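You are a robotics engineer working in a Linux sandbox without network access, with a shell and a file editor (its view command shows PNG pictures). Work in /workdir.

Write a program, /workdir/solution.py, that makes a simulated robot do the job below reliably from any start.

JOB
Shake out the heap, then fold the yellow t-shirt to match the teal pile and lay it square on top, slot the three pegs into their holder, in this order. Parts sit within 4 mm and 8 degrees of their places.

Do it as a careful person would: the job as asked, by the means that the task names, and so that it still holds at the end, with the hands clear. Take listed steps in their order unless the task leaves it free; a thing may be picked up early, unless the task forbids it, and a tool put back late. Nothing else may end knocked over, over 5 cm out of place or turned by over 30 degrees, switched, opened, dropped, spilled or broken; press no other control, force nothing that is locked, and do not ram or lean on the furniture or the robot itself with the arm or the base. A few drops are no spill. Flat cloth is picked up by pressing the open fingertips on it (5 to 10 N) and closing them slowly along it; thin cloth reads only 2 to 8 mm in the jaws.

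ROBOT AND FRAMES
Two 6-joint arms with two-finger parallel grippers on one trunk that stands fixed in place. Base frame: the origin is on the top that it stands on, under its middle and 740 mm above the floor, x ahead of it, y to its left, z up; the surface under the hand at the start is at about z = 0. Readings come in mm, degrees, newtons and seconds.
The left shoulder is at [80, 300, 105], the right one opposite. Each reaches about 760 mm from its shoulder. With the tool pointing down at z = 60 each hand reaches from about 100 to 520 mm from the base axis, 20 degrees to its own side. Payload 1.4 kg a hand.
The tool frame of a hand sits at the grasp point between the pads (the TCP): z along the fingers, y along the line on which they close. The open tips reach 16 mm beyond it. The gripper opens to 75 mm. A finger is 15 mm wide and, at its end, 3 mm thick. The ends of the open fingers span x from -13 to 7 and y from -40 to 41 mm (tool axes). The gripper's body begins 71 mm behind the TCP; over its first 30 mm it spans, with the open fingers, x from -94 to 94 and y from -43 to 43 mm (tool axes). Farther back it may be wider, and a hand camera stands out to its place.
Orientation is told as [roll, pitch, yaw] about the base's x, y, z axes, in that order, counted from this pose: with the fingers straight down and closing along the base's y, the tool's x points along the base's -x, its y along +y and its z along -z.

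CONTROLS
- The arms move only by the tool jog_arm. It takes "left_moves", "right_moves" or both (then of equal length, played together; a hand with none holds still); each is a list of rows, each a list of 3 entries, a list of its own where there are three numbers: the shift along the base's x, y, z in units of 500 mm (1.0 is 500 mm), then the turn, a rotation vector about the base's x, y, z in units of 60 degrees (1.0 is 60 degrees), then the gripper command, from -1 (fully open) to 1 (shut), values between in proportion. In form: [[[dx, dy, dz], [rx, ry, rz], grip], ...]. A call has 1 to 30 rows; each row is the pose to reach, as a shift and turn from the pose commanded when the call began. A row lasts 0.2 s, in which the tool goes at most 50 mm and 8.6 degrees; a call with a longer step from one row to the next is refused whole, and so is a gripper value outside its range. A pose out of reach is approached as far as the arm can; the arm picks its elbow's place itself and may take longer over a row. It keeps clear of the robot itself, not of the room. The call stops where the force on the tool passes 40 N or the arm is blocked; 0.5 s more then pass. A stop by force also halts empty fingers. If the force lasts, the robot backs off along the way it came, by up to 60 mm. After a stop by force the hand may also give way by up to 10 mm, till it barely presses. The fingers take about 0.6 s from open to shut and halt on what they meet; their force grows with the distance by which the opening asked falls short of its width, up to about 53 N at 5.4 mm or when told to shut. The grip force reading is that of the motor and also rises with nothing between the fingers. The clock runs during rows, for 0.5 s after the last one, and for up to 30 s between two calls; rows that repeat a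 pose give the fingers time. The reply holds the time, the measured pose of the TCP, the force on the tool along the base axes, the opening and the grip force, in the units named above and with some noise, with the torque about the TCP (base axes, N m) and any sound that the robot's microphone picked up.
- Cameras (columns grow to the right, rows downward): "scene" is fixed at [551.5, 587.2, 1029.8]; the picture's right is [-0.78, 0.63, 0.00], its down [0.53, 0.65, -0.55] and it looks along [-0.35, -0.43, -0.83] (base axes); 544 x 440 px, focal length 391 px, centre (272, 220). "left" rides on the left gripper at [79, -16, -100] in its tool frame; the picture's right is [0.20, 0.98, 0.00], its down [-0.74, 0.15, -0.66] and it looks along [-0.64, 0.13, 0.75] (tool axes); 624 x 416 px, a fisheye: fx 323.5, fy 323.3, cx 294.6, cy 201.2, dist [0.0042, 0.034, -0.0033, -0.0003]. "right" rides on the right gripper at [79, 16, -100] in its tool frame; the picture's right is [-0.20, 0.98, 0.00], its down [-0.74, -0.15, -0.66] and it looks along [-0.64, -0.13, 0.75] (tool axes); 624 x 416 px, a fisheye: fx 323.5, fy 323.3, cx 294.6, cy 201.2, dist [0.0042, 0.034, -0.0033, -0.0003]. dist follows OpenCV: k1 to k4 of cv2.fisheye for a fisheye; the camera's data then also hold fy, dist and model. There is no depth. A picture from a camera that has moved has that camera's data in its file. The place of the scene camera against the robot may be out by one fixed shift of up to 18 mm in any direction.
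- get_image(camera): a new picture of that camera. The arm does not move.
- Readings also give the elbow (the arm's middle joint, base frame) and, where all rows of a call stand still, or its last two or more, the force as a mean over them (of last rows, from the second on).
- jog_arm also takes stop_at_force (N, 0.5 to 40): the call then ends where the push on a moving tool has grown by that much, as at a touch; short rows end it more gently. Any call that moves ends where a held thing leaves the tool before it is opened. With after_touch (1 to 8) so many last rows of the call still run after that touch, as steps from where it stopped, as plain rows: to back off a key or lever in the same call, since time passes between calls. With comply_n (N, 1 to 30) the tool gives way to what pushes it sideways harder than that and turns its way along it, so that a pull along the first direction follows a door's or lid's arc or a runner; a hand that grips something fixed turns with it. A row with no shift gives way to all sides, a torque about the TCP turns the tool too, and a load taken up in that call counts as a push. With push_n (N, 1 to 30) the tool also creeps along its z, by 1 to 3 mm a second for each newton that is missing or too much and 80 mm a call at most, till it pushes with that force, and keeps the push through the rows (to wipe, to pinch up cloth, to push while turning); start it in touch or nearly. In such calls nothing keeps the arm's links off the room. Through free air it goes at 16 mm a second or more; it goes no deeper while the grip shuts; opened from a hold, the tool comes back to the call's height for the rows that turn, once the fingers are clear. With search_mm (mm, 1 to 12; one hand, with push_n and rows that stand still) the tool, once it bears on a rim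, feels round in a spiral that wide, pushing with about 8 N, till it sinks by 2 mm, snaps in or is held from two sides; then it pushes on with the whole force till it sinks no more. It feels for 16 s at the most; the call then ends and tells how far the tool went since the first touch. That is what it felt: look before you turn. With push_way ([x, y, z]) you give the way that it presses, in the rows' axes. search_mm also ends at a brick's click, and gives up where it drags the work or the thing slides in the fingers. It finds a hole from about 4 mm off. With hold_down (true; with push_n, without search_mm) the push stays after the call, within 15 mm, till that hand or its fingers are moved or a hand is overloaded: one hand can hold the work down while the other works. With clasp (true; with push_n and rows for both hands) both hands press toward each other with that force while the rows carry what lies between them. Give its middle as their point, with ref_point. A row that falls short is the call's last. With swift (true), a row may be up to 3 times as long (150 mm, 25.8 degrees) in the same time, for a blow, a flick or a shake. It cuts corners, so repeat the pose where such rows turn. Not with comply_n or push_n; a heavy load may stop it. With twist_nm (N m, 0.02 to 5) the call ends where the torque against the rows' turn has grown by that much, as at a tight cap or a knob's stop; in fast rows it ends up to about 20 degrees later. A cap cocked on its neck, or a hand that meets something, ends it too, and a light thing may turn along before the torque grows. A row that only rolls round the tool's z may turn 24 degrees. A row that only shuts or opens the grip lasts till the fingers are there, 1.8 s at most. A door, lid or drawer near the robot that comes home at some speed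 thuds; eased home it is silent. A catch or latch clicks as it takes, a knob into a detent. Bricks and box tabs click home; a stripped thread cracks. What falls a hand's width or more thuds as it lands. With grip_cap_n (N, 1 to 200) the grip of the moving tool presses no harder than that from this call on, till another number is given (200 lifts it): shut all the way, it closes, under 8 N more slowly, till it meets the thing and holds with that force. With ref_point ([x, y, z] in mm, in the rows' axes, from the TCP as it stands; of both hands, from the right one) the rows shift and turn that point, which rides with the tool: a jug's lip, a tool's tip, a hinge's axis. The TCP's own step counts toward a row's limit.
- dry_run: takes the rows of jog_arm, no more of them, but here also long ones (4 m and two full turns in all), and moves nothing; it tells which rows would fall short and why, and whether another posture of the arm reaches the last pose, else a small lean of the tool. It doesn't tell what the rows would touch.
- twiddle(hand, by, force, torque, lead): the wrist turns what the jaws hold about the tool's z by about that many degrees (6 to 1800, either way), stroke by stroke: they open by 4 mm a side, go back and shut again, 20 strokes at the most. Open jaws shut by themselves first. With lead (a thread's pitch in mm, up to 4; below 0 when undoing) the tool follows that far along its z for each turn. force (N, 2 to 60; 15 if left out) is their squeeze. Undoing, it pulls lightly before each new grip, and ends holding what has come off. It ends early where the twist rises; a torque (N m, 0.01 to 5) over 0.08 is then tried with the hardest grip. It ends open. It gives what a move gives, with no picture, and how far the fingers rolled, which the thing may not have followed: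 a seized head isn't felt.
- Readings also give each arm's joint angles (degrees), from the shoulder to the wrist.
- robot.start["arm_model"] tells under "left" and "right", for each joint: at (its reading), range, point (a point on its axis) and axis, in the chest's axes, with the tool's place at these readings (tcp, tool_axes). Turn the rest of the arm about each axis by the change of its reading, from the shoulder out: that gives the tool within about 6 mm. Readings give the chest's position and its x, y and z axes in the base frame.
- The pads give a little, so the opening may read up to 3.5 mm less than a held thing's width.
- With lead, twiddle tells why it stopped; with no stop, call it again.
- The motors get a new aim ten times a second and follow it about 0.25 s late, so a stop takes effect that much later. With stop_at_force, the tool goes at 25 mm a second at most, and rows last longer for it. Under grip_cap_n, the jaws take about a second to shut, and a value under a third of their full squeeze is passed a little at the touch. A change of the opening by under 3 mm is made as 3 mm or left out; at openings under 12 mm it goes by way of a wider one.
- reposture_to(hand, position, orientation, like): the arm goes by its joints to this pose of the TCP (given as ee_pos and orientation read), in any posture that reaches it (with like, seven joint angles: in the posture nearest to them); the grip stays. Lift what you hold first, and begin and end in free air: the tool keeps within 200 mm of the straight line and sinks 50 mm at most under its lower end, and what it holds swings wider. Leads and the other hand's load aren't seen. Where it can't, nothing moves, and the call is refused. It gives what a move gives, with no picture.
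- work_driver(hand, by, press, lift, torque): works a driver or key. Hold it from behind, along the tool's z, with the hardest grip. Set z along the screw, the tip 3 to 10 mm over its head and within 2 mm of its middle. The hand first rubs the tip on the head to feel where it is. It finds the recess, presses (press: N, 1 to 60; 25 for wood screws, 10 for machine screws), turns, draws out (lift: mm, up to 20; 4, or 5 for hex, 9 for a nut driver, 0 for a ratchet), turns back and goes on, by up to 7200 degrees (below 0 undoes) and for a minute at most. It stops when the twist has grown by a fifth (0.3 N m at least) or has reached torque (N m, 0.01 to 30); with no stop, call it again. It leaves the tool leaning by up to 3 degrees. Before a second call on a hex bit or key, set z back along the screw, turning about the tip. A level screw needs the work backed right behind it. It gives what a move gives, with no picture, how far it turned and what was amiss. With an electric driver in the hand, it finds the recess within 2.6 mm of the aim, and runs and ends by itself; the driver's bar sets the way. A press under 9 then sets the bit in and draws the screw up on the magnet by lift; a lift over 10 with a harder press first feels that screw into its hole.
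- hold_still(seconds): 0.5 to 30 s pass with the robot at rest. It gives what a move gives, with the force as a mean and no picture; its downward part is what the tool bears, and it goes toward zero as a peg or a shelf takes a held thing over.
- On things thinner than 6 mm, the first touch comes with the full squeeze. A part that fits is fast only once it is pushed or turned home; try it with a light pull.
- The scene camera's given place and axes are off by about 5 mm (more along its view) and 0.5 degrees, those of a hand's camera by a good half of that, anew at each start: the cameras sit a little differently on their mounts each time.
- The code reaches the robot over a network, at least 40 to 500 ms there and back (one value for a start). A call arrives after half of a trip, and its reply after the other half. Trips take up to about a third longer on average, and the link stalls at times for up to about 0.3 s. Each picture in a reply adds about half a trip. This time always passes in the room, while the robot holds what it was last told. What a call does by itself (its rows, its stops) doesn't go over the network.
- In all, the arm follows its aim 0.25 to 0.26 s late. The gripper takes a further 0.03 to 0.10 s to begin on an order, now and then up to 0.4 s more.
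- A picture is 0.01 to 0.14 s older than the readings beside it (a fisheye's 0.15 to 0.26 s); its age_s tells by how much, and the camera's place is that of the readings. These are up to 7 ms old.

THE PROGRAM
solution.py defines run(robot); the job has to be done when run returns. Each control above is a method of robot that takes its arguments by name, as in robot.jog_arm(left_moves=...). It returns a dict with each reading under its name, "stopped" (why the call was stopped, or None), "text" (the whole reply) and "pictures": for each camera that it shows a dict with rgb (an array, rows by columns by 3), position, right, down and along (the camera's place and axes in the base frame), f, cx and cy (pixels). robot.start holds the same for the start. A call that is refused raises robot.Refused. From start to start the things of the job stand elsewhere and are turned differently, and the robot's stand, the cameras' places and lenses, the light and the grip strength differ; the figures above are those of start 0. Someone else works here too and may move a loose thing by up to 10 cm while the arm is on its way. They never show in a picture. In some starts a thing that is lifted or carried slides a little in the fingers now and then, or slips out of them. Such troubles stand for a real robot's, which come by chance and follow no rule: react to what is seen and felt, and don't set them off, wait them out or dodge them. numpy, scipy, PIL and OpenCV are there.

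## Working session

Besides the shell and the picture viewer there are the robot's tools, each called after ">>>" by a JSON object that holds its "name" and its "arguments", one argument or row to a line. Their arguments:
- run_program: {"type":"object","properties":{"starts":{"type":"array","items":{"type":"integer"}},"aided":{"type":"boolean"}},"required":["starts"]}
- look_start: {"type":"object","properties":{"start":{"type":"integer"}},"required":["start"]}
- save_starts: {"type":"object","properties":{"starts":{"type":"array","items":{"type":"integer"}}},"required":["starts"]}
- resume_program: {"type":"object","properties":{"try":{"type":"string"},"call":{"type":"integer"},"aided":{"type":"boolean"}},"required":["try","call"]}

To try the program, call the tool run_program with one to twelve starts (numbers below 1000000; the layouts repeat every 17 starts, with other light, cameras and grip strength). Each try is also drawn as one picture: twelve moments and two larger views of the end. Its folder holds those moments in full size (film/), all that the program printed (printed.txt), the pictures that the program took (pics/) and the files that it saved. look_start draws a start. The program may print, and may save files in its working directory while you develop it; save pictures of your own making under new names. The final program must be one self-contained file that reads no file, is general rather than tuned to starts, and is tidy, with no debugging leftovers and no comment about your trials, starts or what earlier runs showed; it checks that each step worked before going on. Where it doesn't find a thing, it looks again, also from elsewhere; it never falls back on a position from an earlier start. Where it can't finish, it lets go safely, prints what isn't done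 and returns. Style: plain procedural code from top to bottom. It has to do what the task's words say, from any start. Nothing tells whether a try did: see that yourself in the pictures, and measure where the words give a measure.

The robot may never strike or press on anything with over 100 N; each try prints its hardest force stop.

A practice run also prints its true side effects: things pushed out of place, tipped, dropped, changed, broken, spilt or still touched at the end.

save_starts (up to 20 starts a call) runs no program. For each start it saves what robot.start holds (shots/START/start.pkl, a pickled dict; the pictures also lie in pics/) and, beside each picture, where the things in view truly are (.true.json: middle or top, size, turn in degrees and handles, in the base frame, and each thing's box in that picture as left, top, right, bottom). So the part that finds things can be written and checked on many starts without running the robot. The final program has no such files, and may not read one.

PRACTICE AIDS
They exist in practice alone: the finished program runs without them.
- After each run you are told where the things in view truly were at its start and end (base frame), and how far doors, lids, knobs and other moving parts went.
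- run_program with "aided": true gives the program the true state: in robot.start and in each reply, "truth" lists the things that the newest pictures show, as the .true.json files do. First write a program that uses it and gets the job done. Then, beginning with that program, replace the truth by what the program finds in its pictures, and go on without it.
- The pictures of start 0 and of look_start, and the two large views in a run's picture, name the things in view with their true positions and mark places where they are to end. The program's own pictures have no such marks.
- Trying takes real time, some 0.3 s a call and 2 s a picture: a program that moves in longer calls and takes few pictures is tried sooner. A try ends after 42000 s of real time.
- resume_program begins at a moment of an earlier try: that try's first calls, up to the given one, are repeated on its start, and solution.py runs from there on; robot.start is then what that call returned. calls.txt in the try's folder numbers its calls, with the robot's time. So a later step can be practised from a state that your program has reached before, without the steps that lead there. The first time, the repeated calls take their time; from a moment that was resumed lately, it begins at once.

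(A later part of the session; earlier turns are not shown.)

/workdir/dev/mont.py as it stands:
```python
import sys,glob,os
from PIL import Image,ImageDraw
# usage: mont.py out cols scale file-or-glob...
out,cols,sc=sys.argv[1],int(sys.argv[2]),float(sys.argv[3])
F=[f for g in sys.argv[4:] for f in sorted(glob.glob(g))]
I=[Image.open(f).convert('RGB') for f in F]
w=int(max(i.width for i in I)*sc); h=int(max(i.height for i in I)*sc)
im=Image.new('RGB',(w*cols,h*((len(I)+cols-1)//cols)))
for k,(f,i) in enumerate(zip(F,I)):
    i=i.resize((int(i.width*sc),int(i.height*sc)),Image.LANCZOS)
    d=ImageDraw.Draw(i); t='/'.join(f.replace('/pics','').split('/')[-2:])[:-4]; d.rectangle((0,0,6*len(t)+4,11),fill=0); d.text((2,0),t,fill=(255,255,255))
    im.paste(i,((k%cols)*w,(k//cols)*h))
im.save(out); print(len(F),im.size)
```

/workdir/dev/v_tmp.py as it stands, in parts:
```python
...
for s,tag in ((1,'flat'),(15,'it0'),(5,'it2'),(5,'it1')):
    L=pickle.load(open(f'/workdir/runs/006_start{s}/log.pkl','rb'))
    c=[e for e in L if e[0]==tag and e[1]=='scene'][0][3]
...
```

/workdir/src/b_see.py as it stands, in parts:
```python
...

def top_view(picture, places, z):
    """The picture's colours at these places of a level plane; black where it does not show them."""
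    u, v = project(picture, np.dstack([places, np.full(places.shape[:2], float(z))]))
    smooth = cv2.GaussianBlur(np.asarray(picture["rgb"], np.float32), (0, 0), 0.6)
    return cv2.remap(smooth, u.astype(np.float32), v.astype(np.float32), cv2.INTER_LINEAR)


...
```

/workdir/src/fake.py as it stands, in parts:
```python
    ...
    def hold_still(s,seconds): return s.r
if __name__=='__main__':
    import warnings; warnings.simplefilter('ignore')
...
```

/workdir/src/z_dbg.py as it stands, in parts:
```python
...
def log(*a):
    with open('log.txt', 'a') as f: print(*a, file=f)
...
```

```bash
cd /workdir/runs; ls 012_start15 | head -100 | tr '\n' ' '; cut -c1-200 012_start15/log.txt | head -150
```

```text
calls.txt film film.png log.pkl log.txt pics printed.txt solution.py v002_see_shirt_scene.jpg v003_see_pile_scene.jpg v006_survey.look_down_left.jpg v008_take.pinch_left.jpg v009_take.pinch_right.jpg v011_take.pinch_left.jpg v012_take.pinch_right.jpg v014_take.pinch_left.jpg v015_take.pinch_right.jpg v027_shake_and_lay.let_go_left.jpg v028_shake_and_lay.let_go_right.jpg v031_shake_and_lay.let_go_left.jpg v032_shake_and_lay.let_go_right.jpg v035_survey.look_down_left.jpg v037_see_shirt_scene.jpg v039_drop_collar.take.pinch_left.jpg v040_drop_collar.take.pinch_right.jpg v042_drop_collar.take.pinch_left.jpg v043_drop_collar.take.pinch_right.jpg v045_drop_collar.take.pinch_left.jpg v046_drop_collar.take.pinch_right.jpg v050_drop_collar.take.pinch_left.jpg v052_drop_collar.take.pinch_left.jpg v055_drop_collar_scene.jpg v057_drop_collar.let_go_left.jpg v058_drop_collar.let_go_right.jpg v061_drop_collar.let_go_left.jpg v062_drop_collar.let_go_right.jpg v065_survey.look_down_left.jpg v067_see_shirt_scene.jpg v069_fold_side.take.pinch_right.jpg v070_fold_side.take.pinch_left.jpg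 v072_fold_side.take.pinch_right.jpg v073_fold_side.take.pinch_left.jpg v075_fold_side.take.pinch_right.jpg v076_fold_side.take.pinch_left.jpg v079_fold_side.let_go_left.jpg v080_fold_side.let_go_right.jpg v083_fold_side.let_go_left.jpg v084_fold_side.let_go_right.jpg v086_see_shirt_scene.jpg v088_fold_side.take.pinch_left.jpg v089_fold_side.take.pinch_right.jpg v091_fold_side.take.pinch_left.jpg v092_fold_side.take.pinch_right.jpg v094_fold_side.take.pinch_left.jpg v095_fold_side.take.pinch_right.jpg v098_fold_side.let_go_left.jpg v099_fold_side.let_go_right.jpg v102_fold_side.let_go_left.jpg v103_fold_side.let_go_right.jpg v105_see_shirt_scene.jpg v108_survey.look_down_right.jpg v111_fold_in_half.take.pinch_left.jpg v112_fold_in_half.take.pinch_right.jpg v114_fold_in_half.take.pinch_left.jpg v115_fold_in_half.take.pinch_right.jpg v118_fold_in_half.let_go_left.jpg v119_fold_in_half.let_go_right.jpg v122_fold_in_half.let_go_left.jpg v123_fold_in_half.let_go_right.jpg v125_see_shirt_scene.jpg v128_survey.look_down_left.jpg v130_see_pile_scene.jpg v132_push_board_right.jpg v134_push_board_right.jpg v137_push_board_right.jpg v140_see_shirt_scene.jpg v141_see_pile_scene.jpg v143_stack_left.jpg v144_stack_right.jpg v146_stack.take.pinch_left.jpg v147_stack.take.pinch_right.jpg v149_stack.take.pinch_left.jpg v150_stack.take.pinch_right.jpg v153_stack.take.pinch_left.jpg v154_stack.take.pinch_right.jpg v157_stack_scene.jpg v159_stack_scene.jpg v161_stack.let_go_left.jpg v162_stack.let_go_right.jpg v165_stack.let_go_left.jpg v166_stack.let_go_right.jpg v169_survey.look_down_left.jpg v171_see_shirt_scene.jpg v173_push_board_right.jpg v175_push_board_right.jpg v178_push_board_right.jpg v182_survey.look_down_right.jpg v184_job_scene.jpg {'hdepth': 22, 'y': 15, 'top': 345, 'far': 480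, 'order': ('right', 'left'), 'sleeve': 0.1, 'depth': 18, 'in_top': 8, 'in_hem': 2, 'rise': 0.8, 'half': 'H', 'short': 0, 'hrise': 0.7, 'back': 28, 'cdept
#1 see_shirt.park.fly t 1.6 wall 4  
    left [143.5 527.8 144.3] err [ 1.  2. -6.] [0.4, -0.9, 69.8] F [1.4, 1.8, 0.9] w 75.0
    right [ 196.9 -675.6  147.3] err [ 0.  0. -3.] [-0.3, -11.1, -69.7] F [-1.7, 4.4, -2.1] w 75.0
  TRUTH #2 {'centre': [347.0, 174.0, 33.0], 'corners': [[319.0, 286.0, 6.0], [253.0, 192.0, 18.0], [421.0, 75.0, 5.0], [447.0, 125.0, 1.0]], 'top_z': 115.0, 'own_corners': [[412.0, 177.0, 2.0], [357.0
  TRUTH pile [290.0, -496.0, 39.0] 89.0
  TRUTH #3 {'centre': [347.0, 174.0, 33.0], 'corners': [[319.0, 286.0, 6.0], [253.0, 192.0, 18.0], [421.0, 75.0, 5.0], [447.0, 125.0, 1.0]], 'top_z': 115.0, 'own_corners': [[412.0, 177.0, 2.0], [357.0
  TRUTH pile [290.0, -496.0, 39.0] 89.0
  pile [ 290. -497.] -0.0 216.0 178.0
#4 survey.look_down.fly t 4.0 wall 13  
    left [358.  198.7 224.1] err [-2. -2.  5.] [-6.4, 26.1, 105.3] F [2.6, 0.2, 2.0] w 75.0
#5 survey.look_down.go t 4.8 wall 15  
    left [357.9 198.7 224. ] err [-0.  0. -0.] [-6.4, 26.1, 105.3] F [1.4, -0.9, 1.6] w 75.0
  gap 133.0 cost [1, 9]
#7 take.pinch.fly t 8.1 wall 28  
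    left [316.6 286.1  59.6] err [-2. -1.  1.] [-5.3, 0.3, 26.1] F [-0.5, 0.0, 1.2] w 36.0
    right [406.6  69.5  58.6] err [-2.  1.  2.] [5.6, -14.6, 24.9] F [4.2, 4.0, 1.1] w 36.0
  refine left [319. 286.] [-31.5  -9.1]
  refine right [421.  75.] [2.7 0.3]
#10 take.pinch.go t 9.5 wall 37  
    left [286.9 277.4  57.8] err [-0. -0. -1.] [-4.9, 0.4, 25.5] F [3.3, 0.5, 0.4] w 36.0
    right [411.2  67.8  55.6] err [-0. -1. -1.] [5.2, -14.8, 24.7] F [4.5, 4.5, 0.4] w 36.0
  refine left [288. 277.] [ 0.2 -1.6]
  refine right [424.  75.] [ 0.7 -0.7]
#13 take.pinch.go t 11.2 wall 58  
    left [291.5 271.4   5.7] err [ 2. -0.  2.] [-5.1, -0.3, 25.8] F [-0.1, -0.1, 1.2] w 36.0
    right [423.9  78.8   8. ] err [1. 1. 4.] [5.0, -14.9, 25.1] F [-6.2, -5.1, -1.4] w 36.0
#16 take.pinch t 13.5 wall 135  
    left [297.7 254.7   1.7] err [-2. -0. -4.] [-4.5, -0.2, 25.7] F [-3.0, 2.7, 4.5] w 1.5
    right [420.9  95.5   5.3] err [ 5.  1. -3.] [4.9, -15.7, 25.7] F [-4.4, -6.2, 5.8] w 1.9
#17 shake_and_lay.carry.go t 16.4 wall 227  
    left [383.6 118.8 425.5] err [ 4.  3. -4.] [-43.4, -46.7, 18.4] F [-1.0, 1.0, -4.7] w 1.3
    right [379.3 -87.5 423.6] err [-1. -2. -6.] [45.5, -44.8, -17.2] F [1.1, 0.7, 2.5] w 1.9
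#18 shake_and_lay.carry.go t 17.3 wall 242  
    left [380.5 145.9 431.4] err [ 1. -2.  1.] [-37.6, -51.7, 18.0] F [-1.6, -0.7, -2.9] w 1.3
    right [ 379.7 -116.1  429.7] err [-0.  2. -0.] [41.8, -48.5, -19.6] F [2.0, 2.0, 3.4] w 1.9
span 261.98786560809503 tension 1.3759060673643246 excess 2.1596219619625288
#19 shake_and_lay.carry.go t 18.3 wall 255  
    left [379.2 175.7 429.5] err [-1. -0. -1.] [-31.0, -53.1, 15.7] F [0.7, -0.2, 0.7] w 1.3
    right [ 380.8 -143.6  428.6] err [ 1.  2. -1.] [36.6, -50.9, -18.0] F [1.2, 0.7, 2.6] w 1.9
span 319.31954804011735 tension 0.45122712245010854 excess 3.4937807459513692
#20 shake_and_lay.carry.go t 19.3 wall 271  
    left [380.4 202.6 431.2] err [ 0. -2.  1.] [-25.6, -55.2, 13.7] F [1.2, -2.0, 3.2] w 1.3
    right [ 380.5 -175.3  432.6] err [ 0. -1.  3.] [31.8, -53.3, -16.4] F [1.3, 0.6, 1.4] w 1.9
span 377.89369198605425 tension 1.3032011268788415 excess 4.206708772982921
#21 shake_and_lay.carry.go t 20.3 wall 287  
    left [378.9 233.7 427.3] err [-1. -0. -3.] [-18.6, -56.6, 10.0] F [1.7, -1.9, 4.3] w 1.3
    right [ 378.6 -204.3  430.1] err [-1. -0.  0.] [25.7, -55.0, -13.6] F [1.2, 1.4, 2.5] w 1.9
span 438.00619482980505 tension 1.6556128753620931 excess 4.206708772982921
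#22 shake_and_lay.carry.go t 21.1 wall 302  
    left [381.  262.4 432.4] err [ 1. -2.  2.] [-11.5, -58.7, 6.4] F [-1.8, -2.1, -2.9] w 1.3
    right [ 378.6 -231.9  426.1] err [-1.  2. -4.] [19.5, -56.6, -10.8] F [1.5, 2.4, 2.3] w 1.9
span 494.36589618665874 tension 2.291104813376524 excess 6.023760679653549
#23 shake_and_lay.carry.go t 22.0 wall 316  
    left [379.  253.1 429.2] err [-1.  1. -1.] [-12.5, -58.0, 6.4] F [1.0, -0.5, 3.3] w 1.3
    right [ 380.  -222.6  432.5] err [-0. -0.  2.] [20.4, -57.1, -10.2] F [-1.1, -0.6, -3.5] w 1.9
#24 shake_and_lay t 23.5 wall 343  
    left [379.4 255.3 427. ] err [ 0.  2. -2.] [-12.9, -58.3, 6.8] F [-1.4, 1.5, -3.2] w 1.3
    right [ 379.1 -220.6  430. ] err [-1.  2. -2.] [20.3, -57.0, -10.1] F [-0.8, -0.5, -3.0] w 1.9
#25 shake_and_lay.carry.go t 25.3 wall 374  
    left [222.8 251.9 364.6] err [ 1. -1.  5.] [-21.3, -51.9, 10.8] F [1.3, -2.0, 1.2] w 1.3
    right [ 225.6 -224.2  365.3] err [ 4. -1.  5.] [30.3, -47.4, -13.9] F [-0.1, 1.3, 1.5] w 1.9
#26 shake_and_lay.carry.go t 28.2 wall 459  
    left [554.2 251.   15.8] err [-1. -2.  2.] [-1.4, -8.9, -0.1] F [-8.1, 0.1, -1.0] w 1.3
    right [ 551.2 -224.2   11.2] err [-4. -1. -3.] [1.9, -9.0, -0.8] F [-6.9, -0.3, -1.8] w 1.8
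#29 shake_and_lay.let_go t 30.0 wall 532  
    left [554.4 252.3  13.6] err [ 0.  1. -2.] [-0.9, -8.8, -0.1] F [5.4, -0.3, 1.5] w 25.3
    right [ 550.  -223.2   10.2] err [-1.  1. -1.] [2.2, -8.7, -0.7] F [3.8, -0.4, 0.9] w 25.9
#30 shake_and_lay.let_go.go t 31.3 wall 562  
    left [561.3 282.4  65.6] err [-1.  1. -3.] [-0.7, -13.8, -0.1] F [-1.6, -0.1, -1.6] w 25.3
    right [ 564.5 -254.    70. ] err [ 7. -2.  5.] [1.7, -13.8, -0.7] F [-3.5, 0.1, 1.1] w 25.9
#33 survey.look_down.fly t 33.7 wall 572  
    left [467.1  39.2 109.6] err [-4.  2.  1.] [-5.9, 26.1, 75.0] F [4.8, -1.4, 1.2] w 74.7
#34 survey.look_down.go t 34.6 wall 574  
    left [466.7  39.2 109.2] err [-0.  0. -0.] [-5.8, 26.1, 75.1] F [4.3, -1.6, 0.4] w 74.7
#36 see_shirt.park.fly t 37.0 wall 581  
    left [146.9 522.8 152.9] err [ 5. -3.  3.] [-0.4, -0.9, 70.1] F [-0.6, -0.6, -2.0] w 74.7
    right [ 193.6 -675.2  146.7] err [-3.  1. -3.] [-0.3, -10.8, -70.0] F [0.9, -2.0, 1.0] w 25.9
  TRUTH #37 {'centre': [457.0, 19.0, 7.0], 'corners': [[559.0, 249.0, 3.0], [275.0, 182.0, 7.0], [270.0, -124.0, 11.0], [555.0, -221.0, 14.0]], 'top_z': 30.0, 'own_corners': [[270.0, -124.0, 11.0], [2
  TRUTH pile [290.0, -496.0, 39.0] 89.0
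  body [266.  32.] -0.0 width 328.0 fill 0.96 length 304.0 span 490.0
  gap 202.0 cost [1, 2]
#38 drop_collar.take.pinch t 39.7 wall 588  
    left [285.5 193.7  62. ] err [-0. -0.  3.] [-4.7, 0.3, 0.0] F [2.1, -1.4, 0.9] w 33.5
    right [ 283.8 -116.2   60.5] err [-2.  2.  2.] [5.3, 0.1, 0.4] F [-0.1, -0.6, -1.2] w 33.8
  refine left [286. 192.] [ 8. -7.]
  refine right [ 286. -116.] [  6. -17.]
#41 drop_collar.take.pinch t 41.2 wall 595  
    left [292.  188.2  57.1] err [-2.  1. -2.] [-5.0, -0.1, -0.2] F [-2.7, 1.0, -0.2] w 33.5
    right [ 292.4 -135.5   59. ] err [ 1. -1.  0.] [5.1, 0.1, -0.2] F [-0.3, 0.2, -0.9] w 33.8
  refine left [294. 185.] [1. 0.]
  refine right [ 292. -133.] [-1.  0.]
#44 drop_collar.take.pinch t 42.9 wall 606  
    left [297.  182.4   4.2] err [2. 0. 0.] [-5.1, -0.3, -0.3] F [-0.5, 0.9, 2.0] w 33.5
    right [ 290.  -130.6    4.2] err [-1. -1.  0.] [5.1, -0.3, 0.2] F [-0.1, -0.1, 0.0] w 33.8
#47 drop_collar.take.pinch t 44.9 wall 644  
    left [2.943e+02 1.658e+02 2.000e-01] err [-3.  0. -4.] [-4.9, 0.1, -0.2] F [-1.5, 3.5, 6.9] w 0.0
    right [ 288.8 -115.     1.4] err [-1. -1. -3.] [5.1, 0.1, 0.7] F [-0.6, -3.3, 7.6] w 2.0
MISS ['left']
#48 drop_collar.take.go t 46.2 wall 666  
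    left [298.3 164.1  27.3] err [ 4. -2. -3.] [-4.9, 0.1, 0.0] F [0.4, 0.5, -0.9] w 34.0
#49 drop_collar.take.pinch t 47.3 wall 685  
    left [294.6 180.5  59.2] err [-0. -1.  0.] [-5.3, -0.2, 0.3] F [1.8, -1.5, 0.9] w 44.0
  refine left [295. 185.] [ 1. -6.]
#51 drop_collar.take.pinch t 48.8 wall 713  
    left [295.4 172.    6.8] err [-1.  1.  3.] [-5.1, 0.1, -0.3] F [0.3, 0.2, 1.7] w 44.0
#53 drop_collar.take.pinch t 50.6 wall 748  
    left [294.2 150.5   1.9] err [-1.  1. -5.] [-5.1, 0.4, -0.7] F [-1.6, 4.3, 8.2] w 1.9
#54 drop_collar.carry.go t 53.6 wall 800  
    left [477.8 149.7 341.9] err [-2. -2. -3.] [-21.8, -45.7, 10.4] F [-3.7, 0.3, -4.6] w 1.9
    right [ 478.9 -115.4  341.5] err [-1.  1. -4.] [26.4, -44.9, -12.4] F [-2.9, -0.3, -3.3] w 1.9
  TRUTH #55 {'centre': [479.0, 17.0, 152.0], 'corners': [[480.0, 222.0, 45.0], [454.0, 228.0, 43.0], [473.0, -181.0, 64.0], [516.0, -179.0, 59.0]], 'top_z': 358.0, 'own_corners': [[456.0, -113.0, 338.
#56 drop_collar.carry.go t 56.7 wall 854  
    left [162.6 148.8   8. ] err [ 3.  0. -1.] [-0.9, -0.4, -0.4] F [2.4, -1.3, 0.6] w 1.9
    right [ 160.5 -117.    10.7] err [0. 2. 2.] [1.0, -0.3, 0.5] F [1.5, 2.5, 1.5] w 1.9
#59 drop_collar.let_go t 58.1 wall 886  
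    left [161.9 149.7   7.5] err [-1.  1. -1.] [-0.7, -0.3, -0.5] F [-0.3, 2.2, -0.7] w 17.9
    right [ 160.3 -118.9    9.6] err [-0. -2. -1.] [0.9, -0.1, 0.4] F [0.4, 2.1, -0.3] w 17.9
#60 drop_collar.let_go.go t 59.4 wall 904  
    left [155.9 180.7  63.4] err [-1. -0.  1.] [-0.6, -0.2, -0.2] F [-0.4, -0.6, -1.8] w 17.9
    right [ 154.  -148.1   61.9] err [-1.  2. -3.] [0.7, -0.1, 0.2] F [0.4, 0.0, -1.3] w 17.9
#63 survey.look_down.fly t 61.8 wall 914  
    left [495.8  32.7 114.1] err [ 5. -4.  5.] [-6.3, 25.5, 75.0] F [-5.2, 1.3, -1.7] w 74.8
#64 survey.look_down.go t 62.7 wall 916  
    left [495.8  32.7 114.1] err [0. 0. 0.] [-6.3, 25.5, 75.0] F [-4.8, 1.3, -1.0] w 74.8
#66 see_shirt.park.fly t 65.3 wall 923  
    left [140.  530.1 148.2] err [-2.  5. -2.] [0.2, -0.5, 70.4] F [0.7, -0.7, -2.0] w 74.8
    right [ 205.4 -677.8  157.2] err [ 9. -2.  7.] [-0.3, -11.9, -70.1] F [-2.7, 4.7, -3.8] w 17.9
  TRUTH #67 {'centre': [356.0, 16.0, 8.0], 'corners': [[467.0, 250.0, 12.0], [143.0, 161.0, 2.0], [141.0, -126.0, 10.0], [471.0, -194.0, 11.0]], 'top_z': 36.0, 'own_corners': [[141.0, -126.0, 10.0], [
  TRUTH pile [290.0, -496.0, 39.0] 89.0
  body [144.  27.] -0.0 width 322.0 fill 0.92 length 378.0 span 458.0
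  collar [510.  41.]
  gap 61.0 cost [45, 0]
#68 fold_side.take.pinch t 69.3 wall 934  
    left [ 128.8 -106.4   53.4] err [-2.  4. -2.] [5.4, 19.7, -176.8] F [-0.1, 0.8, 2.0] w 31.9
    right [ 445.9 -190.6   53.5] err [-5.  3. -5.] [5.1, 0.6, 14.0] F [-5.4, -1.4, -0.2] w 31.9
  refine right [ 450. -191.] [  2.9 -12.4]
  refine left [ 151. -116.] [  1.5 -33.8]
#71 fold_side.take.pinch t 70.7 wall 941  
    left [ 131.8 -145.7   55. ] err [-1. -2. -0.] [5.6, 19.7, -176.8] F [0.9, 5.2, -1.4] w 31.9
    right [ 455.3 -205.3   58.2] err [ 1.  0. -1.] [5.0, -0.3, 13.2] F [-6.5, -0.8, -0.8] w 31.9
  refine right [ 453. -203.] [-0.7  0.5]
  refine left [ 152. -150.] [1.5 4.4]
#74 fold_side.take.pinch t 72.4 wall 953  ["left hand out of reach, approached as far as the arm can: row 3 (row 3: the arm would meet the robot's body; short by 4.0 mm and 0.0 degrees)"]
    left [ 154.5 -145.6   13.5] err [ 1. -2. 10.] [4.9, 20.9, -177.4] F [-0.9, 0.3, 4.8] w 31.8
    right [ 451.5 -202.9    6.6] err [-1. -2.  3.] [5.0, 0.0, 13.5] F [0.3, 0.1, 1.9] w 31.9
#77 fold_side.take.pinch t 74.5 wall 990  
    right [ 447.  -188.5    1.9] err [-1. -1. -5.] [4.8, 0.4, 13.7] F [4.1, -0.9, 7.6] w 3.1
    left [ 158.4 -136.3   12.3] err [ 4. -7. -1.] [6.7, 22.0, -176.6] F [-1.8, -3.9, 6.1] w 1.6
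  gap 66.0 cost [0, 24]
```

View /workdir/runs/012_start15/film.png

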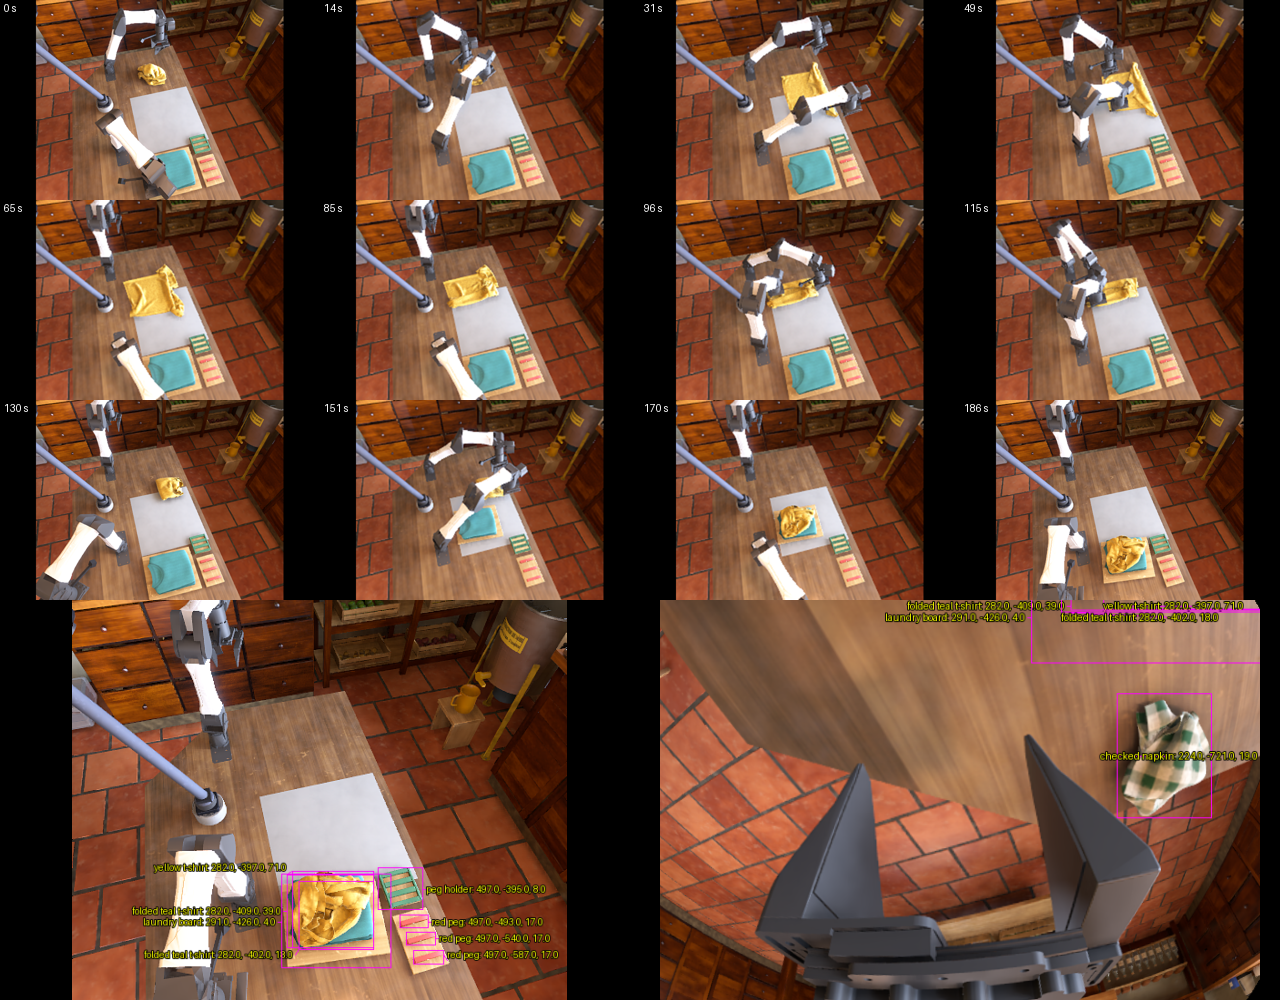

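```bash
cd /workdir/dev; cat > sh2.py <<'E'
# sh2.py out pattern-of-tags runs...   top views (scene + survey) per run, one row per run
import sys,pickle,cv2,numpy as np,re,os
ns={}; exec(open('/workdir/src/a_arm.py').read()+open('/workdir/src/b_see.py').read(),ns)
def load(d):
    return [(t,c,r,dict(p,rgb=cv2.imdecode(p['rgb'],1))) for t,c,r,p in pickle.load(open(d+'/log.pkl','rb'))]
def tv(p,c=(350,20),half=(250,280),step=2.2,z=5):
    v=ns['top_view'](p,ns['grid'](np.array(c,float),half,step),z)[::-1,::-1]
    return np.ascontiguousarray(np.clip(v,0,255).astype(np.uint8)[:,:,::-1])
def label(im,s): cv2.putText(im,s,(2,11),0,.38,(0,0,0),3); cv2.putText(im,s,(2,11),0,.38,(255,255,255),1); return im
def tile(rows):
    w=max(sum(i.shape[1] for i in r) for r in rows if r)
    out=[]
    for r in rows:
        if not r: continue
        h=max(i.shape[0] for i in r); x=np.hstack([np.pad(i,((0,h-i.shape[0]),(0,0),(0,0))) for i in r]); out.append(np.pad(x,((0,0),(0,w-x.shape[1]),(0,0))))
    return np.vstack(out)
if __name__=='__main__':
    out,pat=sys.argv[1:3]; step=float(os.environ.get('STEP',2.2)); a,b=map(int,os.environ.get('SL','0,99').split(',')); per=int(os.environ.get('PER',1))
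    c=eval(os.environ.get('C','350,20')); half=eval(os.environ.get('H','250,280')); z=float(os.environ.get('Z',5))
    rows=[]
    for d in sys.argv[3:]:
        rows.append([label(tv(p,c,half,step,z),'%s #%d %s'%(d.split('start')[-1],r['n'],t[:14])) for t,cm,r,p in [e for e in load(d) if re.search(pat,e[0]+'_'+e[1])][a:b]])
    rows=[sum(rows[i:i+per],[]) for i in range(0,len(rows),per)]
    cv2.imwrite(out,tile(rows),[1,88])
E
cd ../runs; SL=1,7 python3 ../dev/sh2.py /tmp/a.jpg 'see_shirt|job_scene' 012_start{1,4,15,18,21}; SL=1,7 python3 ../dev/sh2.py /tmp/b.jpg 'see_shirt|job_scene' 012_start{30,32,33,16,8}
```

```text
(no output)
```

View /tmp/a.jpg

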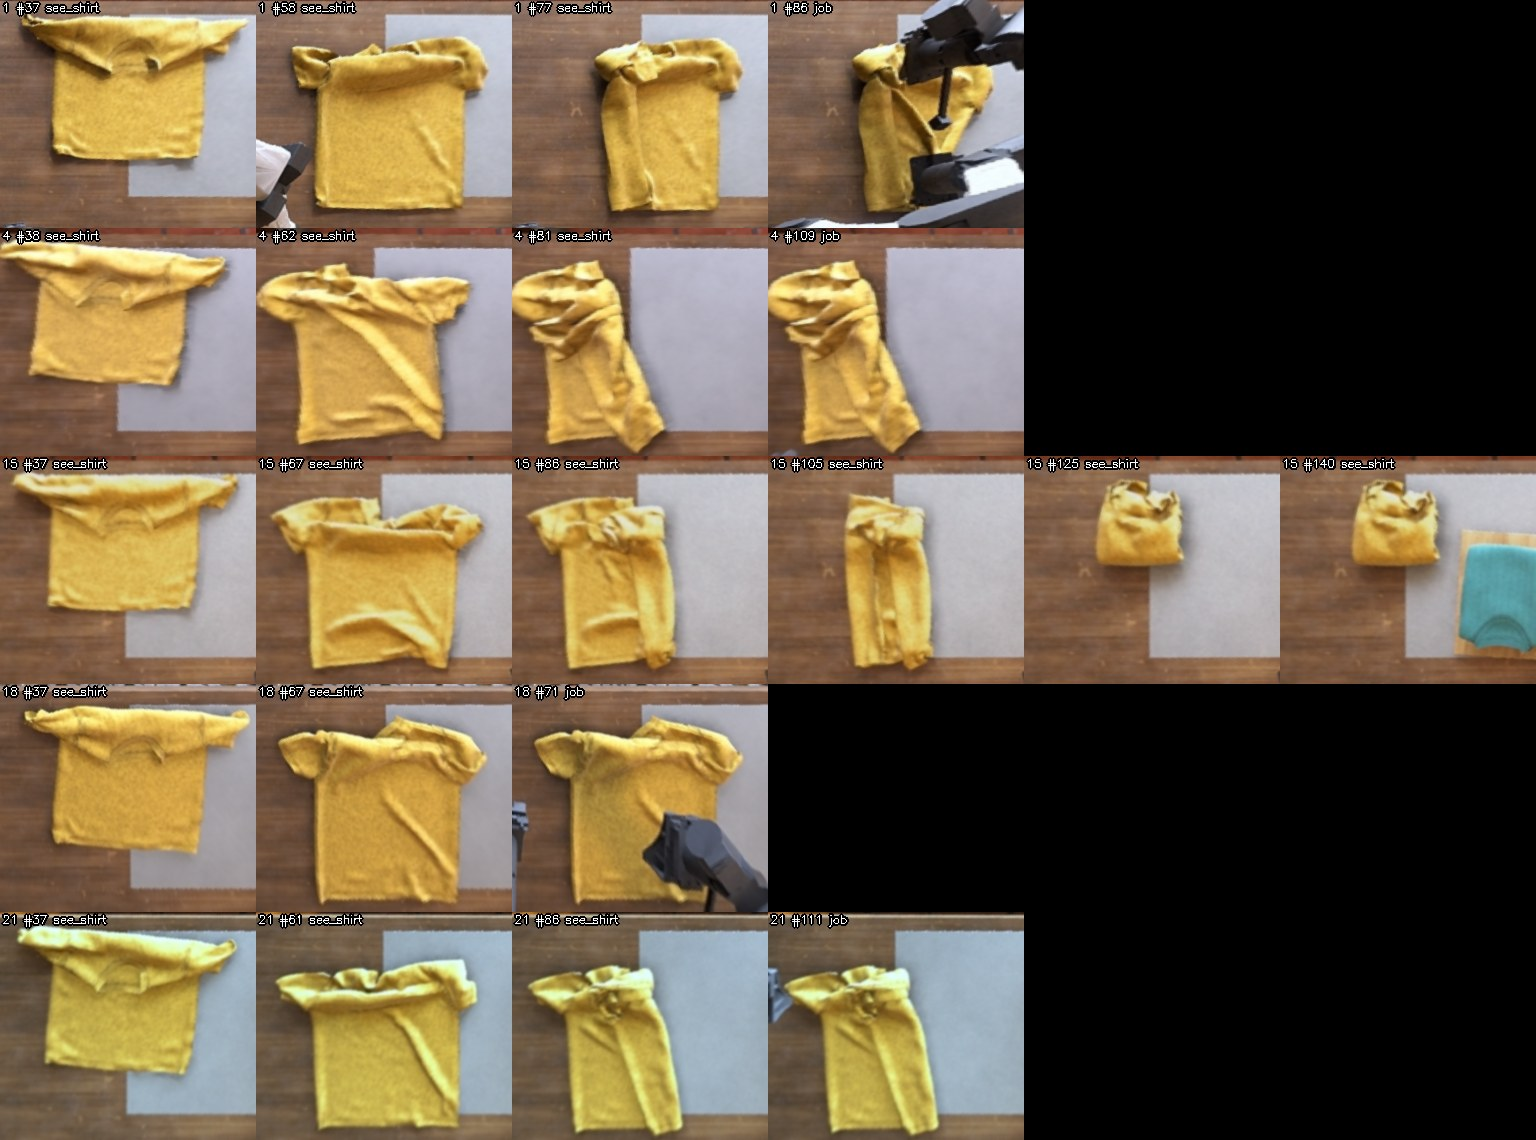

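View /tmp/b.jpg

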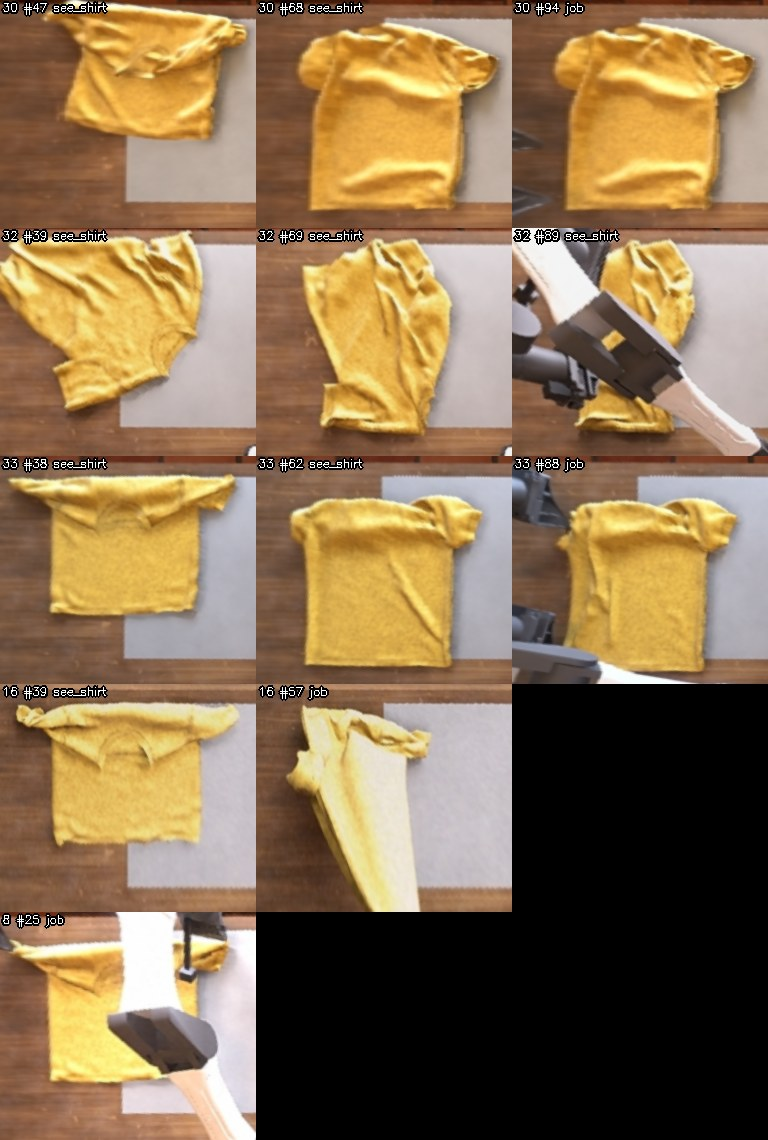

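```bash
cd /workdir/runs; python3 ../dev/mont.py /tmp/a.jpg 3 0.8 '012_start15/v*survey*' '012_start30/v*survey*' ; for s in 8 13 25 16 32; do echo == $s; grep -v TRUTH 012_start$s/log.txt | cut -c1-220 | tail -n 14; done
```

```text
10 (1497, 1328)
== 8
span 496.1123917387058 tension 2.2425723886197377 excess 6.014093361185374
#21 shake_and_lay.carry.go t 19.4 wall 297  
    left [379.6 254.  431.1] err [-0.  1.  1.] [-12.2, -58.4, 6.4] F [0.9, 1.4, 1.5] w 1.4
    right [ 380.1 -223.9  430.1] err [ 0. -1.  0.] [19.9, -56.8, -10.3] F [1.4, 0.4, 2.3] w 1.8
#22 shake_and_lay t 20.8 wall 323  
    left [383.4 255.1 429.1] err [ 4.  1. -2.] [-12.3, -58.7, 6.7] F [1.0, -0.7, 3.5] w 1.4
    right [ 380.7 -224.9  430.3] err [ 1. -1.  0.] [20.1, -57.0, -10.5] F [-1.4, -0.5, -3.9] w 1.8
#23 shake_and_lay.carry.go t 22.5 wall 354  
    left [220.5 255.5 361.4] err [-2.  2.  1.] [-21.2, -52.3, 11.1] F [0.6, -1.1, 1.6] w 1.4
    right [ 223.1 -225.6  359.6] err [ 1. -2. -0.] [29.9, -47.2, -13.6] F [-0.3, 2.2, 1.7] w 1.8
#24 shake_and_lay.carry.go t 25.6 wall 438 stopped in row 11 (left hand): the force on the tool passed its limit at 40 N (the readings are from after the stop); the commanded pose is now the measured one 
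    left [560.7 247.8  49. ] err [ 6. -6. 35.] [-2.4, -12.9, -0.3] F [-13.1, 0.7, 15.2] w 1.4
    right [ 540.7 -222.    24.3] err [-14.   2.  10.] [2.1, -8.0, -0.3] F [-3.7, -0.3, -1.4] w 1.8
STOPPED the arm was stopped: stopped in row 11 (left hand): the force on the tool passed its limit at 40 N (the readings are from after the stop); the commanded pose is now the measured one
== 13
    left [299.4 279.2  56. ] err [-2.  0. -3.] [-4.8, 0.3, 25.8] F [2.3, 0.7, 0.0] w 36.0
    right [420.8  88.1  58. ] err [2. 1. 1.] [6.2, -17.0, 24.8] F [-5.0, -5.2, -1.2] w 36.0
  refine left [302. 278.] [1.3 0.1]
  refine right [431.  93.] [3.1 4.5]
#13 take.pinch.go t 13.7 wall 98  
    left [304.8 274.4   4.9] err [-0. -0.  1.] [-4.9, 0.0, 25.6] F [-0.9, 0.3, 1.5] w 36.0
    right [427.   99.1  11. ] err [-5. -2.  7.] [5.3, -15.8, 25.3] F [3.3, 2.9, 7.2] w 35.9
#16 take.pinch t 16.1 wall 197 stopped in row 5 (right hand): the force on the tool passed its limit at 40 N (the readings are from after the stop); the commanded pose is now the measured one ["right hand out of reach, a
    left [311.6 260.3   1.9] err [-1.  2. -3.] [-4.9, 0.1, 25.5] F [0.6, -0.6, 3.3] w 1.9
    right [429.  115.8  17.3] err [10.  1.  6.] [5.7, -18.3, 24.9] F [-7.8, -8.5, -0.1] w 2.0
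#17 shake_and_lay.carry.go t 17.0 wall 227 stopped in row 1 (right hand): the force on the tool passed its limit at 40 N (the readings are from after the stop); the commanded pose is now the measured one 
    left [311.8 260.3   2.6] err [ -68.  152. -427.] [-5.0, 0.1, 25.5] F [-0.1, 0.8, 1.3] w 1.9
    right [427.8 114.6  14.4] err [  48.  193. -416.] [5.6, -18.0, 24.9] F [-16.4, -18.5, -3.5] w 2.0
STOPPED the arm was stopped: stopped in row 1 (right hand): the force on the tool passed its limit at 40 N (the readings are from after the stop); the commanded pose is now the measured one
== 25
    left [317.1 285.4  60. ] err [-1. -3.  1.] [-5.3, 0.4, 25.7] F [-1.7, 0.7, 0.2] w 31.5
    right [410.2  63.8  51.7] err [ 1. -3. -5.] [5.3, -14.6, 24.9] F [3.4, 3.5, 0.2] w 31.5
  refine left [319. 286.] [-9.2 -6. ]
  refine right [421.  75.] [-0.6 -4.8]
#10 take.pinch.go t 9.9 wall 78  
    left [310.4 279.1   4.7] err [-0.  1.  1.] [-4.9, 0.3, 25.4] F [-0.8, -0.8, 1.2] w 31.5
    right [420.6  74.1   7.7] err [1. 2. 4.] [5.3, -14.8, 24.9] F [-1.5, -0.5, 0.4] w 31.5
#13 take.pinch t 11.7 wall 155  
    left [314.5 265.9   1. ] err [-3.  1. -4.] [-4.7, 0.6, 25.3] F [-1.7, 2.8, 7.3] w 2.1
    right [417.   88.2   4.2] err [ 3. -0. -3.] [4.9, -15.5, 25.5] F [0.6, -1.2, 8.4] w 1.4
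#14 shake_and_lay.carry.go t 14.7 wall 238  
    left [382.2 117.6 426.7] err [ 2.  0. -3.] [-42.7, -47.3, 18.5] F [-2.1, -0.1, -4.7] w 2.1
    right [379.2 -85.1 422. ] err [-1.  3. -8.] [46.4, -45.1, -18.5] F [1.8, 0.1, 3.3] w 0.0
STOPPED the cloth slipped from the fingers
== 16
MISS ['left']
#50 drop_collar.take.go t 45.8 wall 705  
    left [286.8 157.9  32. ] err [ 2. -2. -1.] [-4.8, -0.1, 0.0] F [2.5, -0.9, 0.2] w 34.3
#51 drop_collar.take.pinch t 46.8 wall 727  
    left [288.3 172.3  57.6] err [ 0. -0. -1.] [-4.9, -0.1, 0.2] F [0.3, 0.1, -1.6] w 44.3
  refine left [288. 176.] [-2.  -1.4]
#53 drop_collar.take.pinch t 48.1 wall 758  
    left [285.1 166.    6.2] err [-1. -1.  2.] [-5.0, -0.1, -0.1] F [1.4, 0.2, 1.0] w 44.3
#55 drop_collar.take.pinch t 49.9 wall 799  
    left [283.4 145.3   3.1] err [-2.  1. -3.] [-5.0, 0.5, -0.8] F [0.0, 4.0, 9.6] w 2.7
#56 drop_collar.carry.go t 53.1 wall 860  
    left [506.7 144.5 379.6] err [ 2. -2. -5.] [-30.0, -54.4, 16.4] F [-3.1, 0.1, -3.8] w 2.7
    right [ 505.6 -113.2  383.7] err [ 1.  2. -1.] [36.5, -54.3, -20.1] F [-1.2, 0.0, 0.4] w 0.0
STOPPED the cloth slipped from the fingers
== 32
    left [166.8 -88.3   9.5] err [ 5. -5. -0.] [-4.5, 16.9, 175.1] F [-1.9, -4.3, 6.2] w 3.2
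  gap 65.0 cost [31, 7]
#81 fold_side.fold_over.carry t 107.3 wall 1271  
    right [269.1 -37.6  12. ] err [-1.  1. -1.] [-12.0, 2.6, 7.1] F [-2.7, -4.3, 1.8] w 3.2
    left [168.  -95.3  11.3] err [ 2.  6. -2.] [22.8, 5.6, 177.7] F [-0.1, -1.6, 3.2] w 3.2
#84 fold_side.let_go t 110.0 wall 1328  
    left [ 167.3 -101.7   14.3] err [-1. -6.  3.] [24.5, 5.8, 177.4] F [0.4, -0.9, 4.8] w 19.0
    right [270.6 -37.   11.3] err [ 2.  1. -1.] [-11.8, 2.4, 7.0] F [-0.4, 0.1, 1.1] w 19.2
#85 fold_side.let_go.go t 111.5 wall 1349  
    left [166.8 -61.8  62.6] err [-3.  6. -7.] [23.2, 4.8, 176.9] F [-0.6, 0.1, -2.2] w 19.2
    right [276.2  -3.6  63.2] err [ 3. -0. -3.] [-10.5, 0.7, 7.2] F [0.3, 0.1, -1.1] w 19.2
#88 see_shirt.park.fly t 114.3 wall 1365 stopped in row 4 (right hand): the force on the tool passed its limit at 45 N (the readings are from after the stop) (hand on the other arm); the commanded pose is now the measure
    left [242.1 -69.3 155.4] err [ 100. -595.    5.] [32.1, -0.4, -169.7] F [-1.5, 2.5, -0.4] w 19.2
    right [363.8 -10.1 151.4] err [373. 684.   1.] [13.6, -2.6, -22.3] F [2.1, 0.1, 2.3] w 19.2
```

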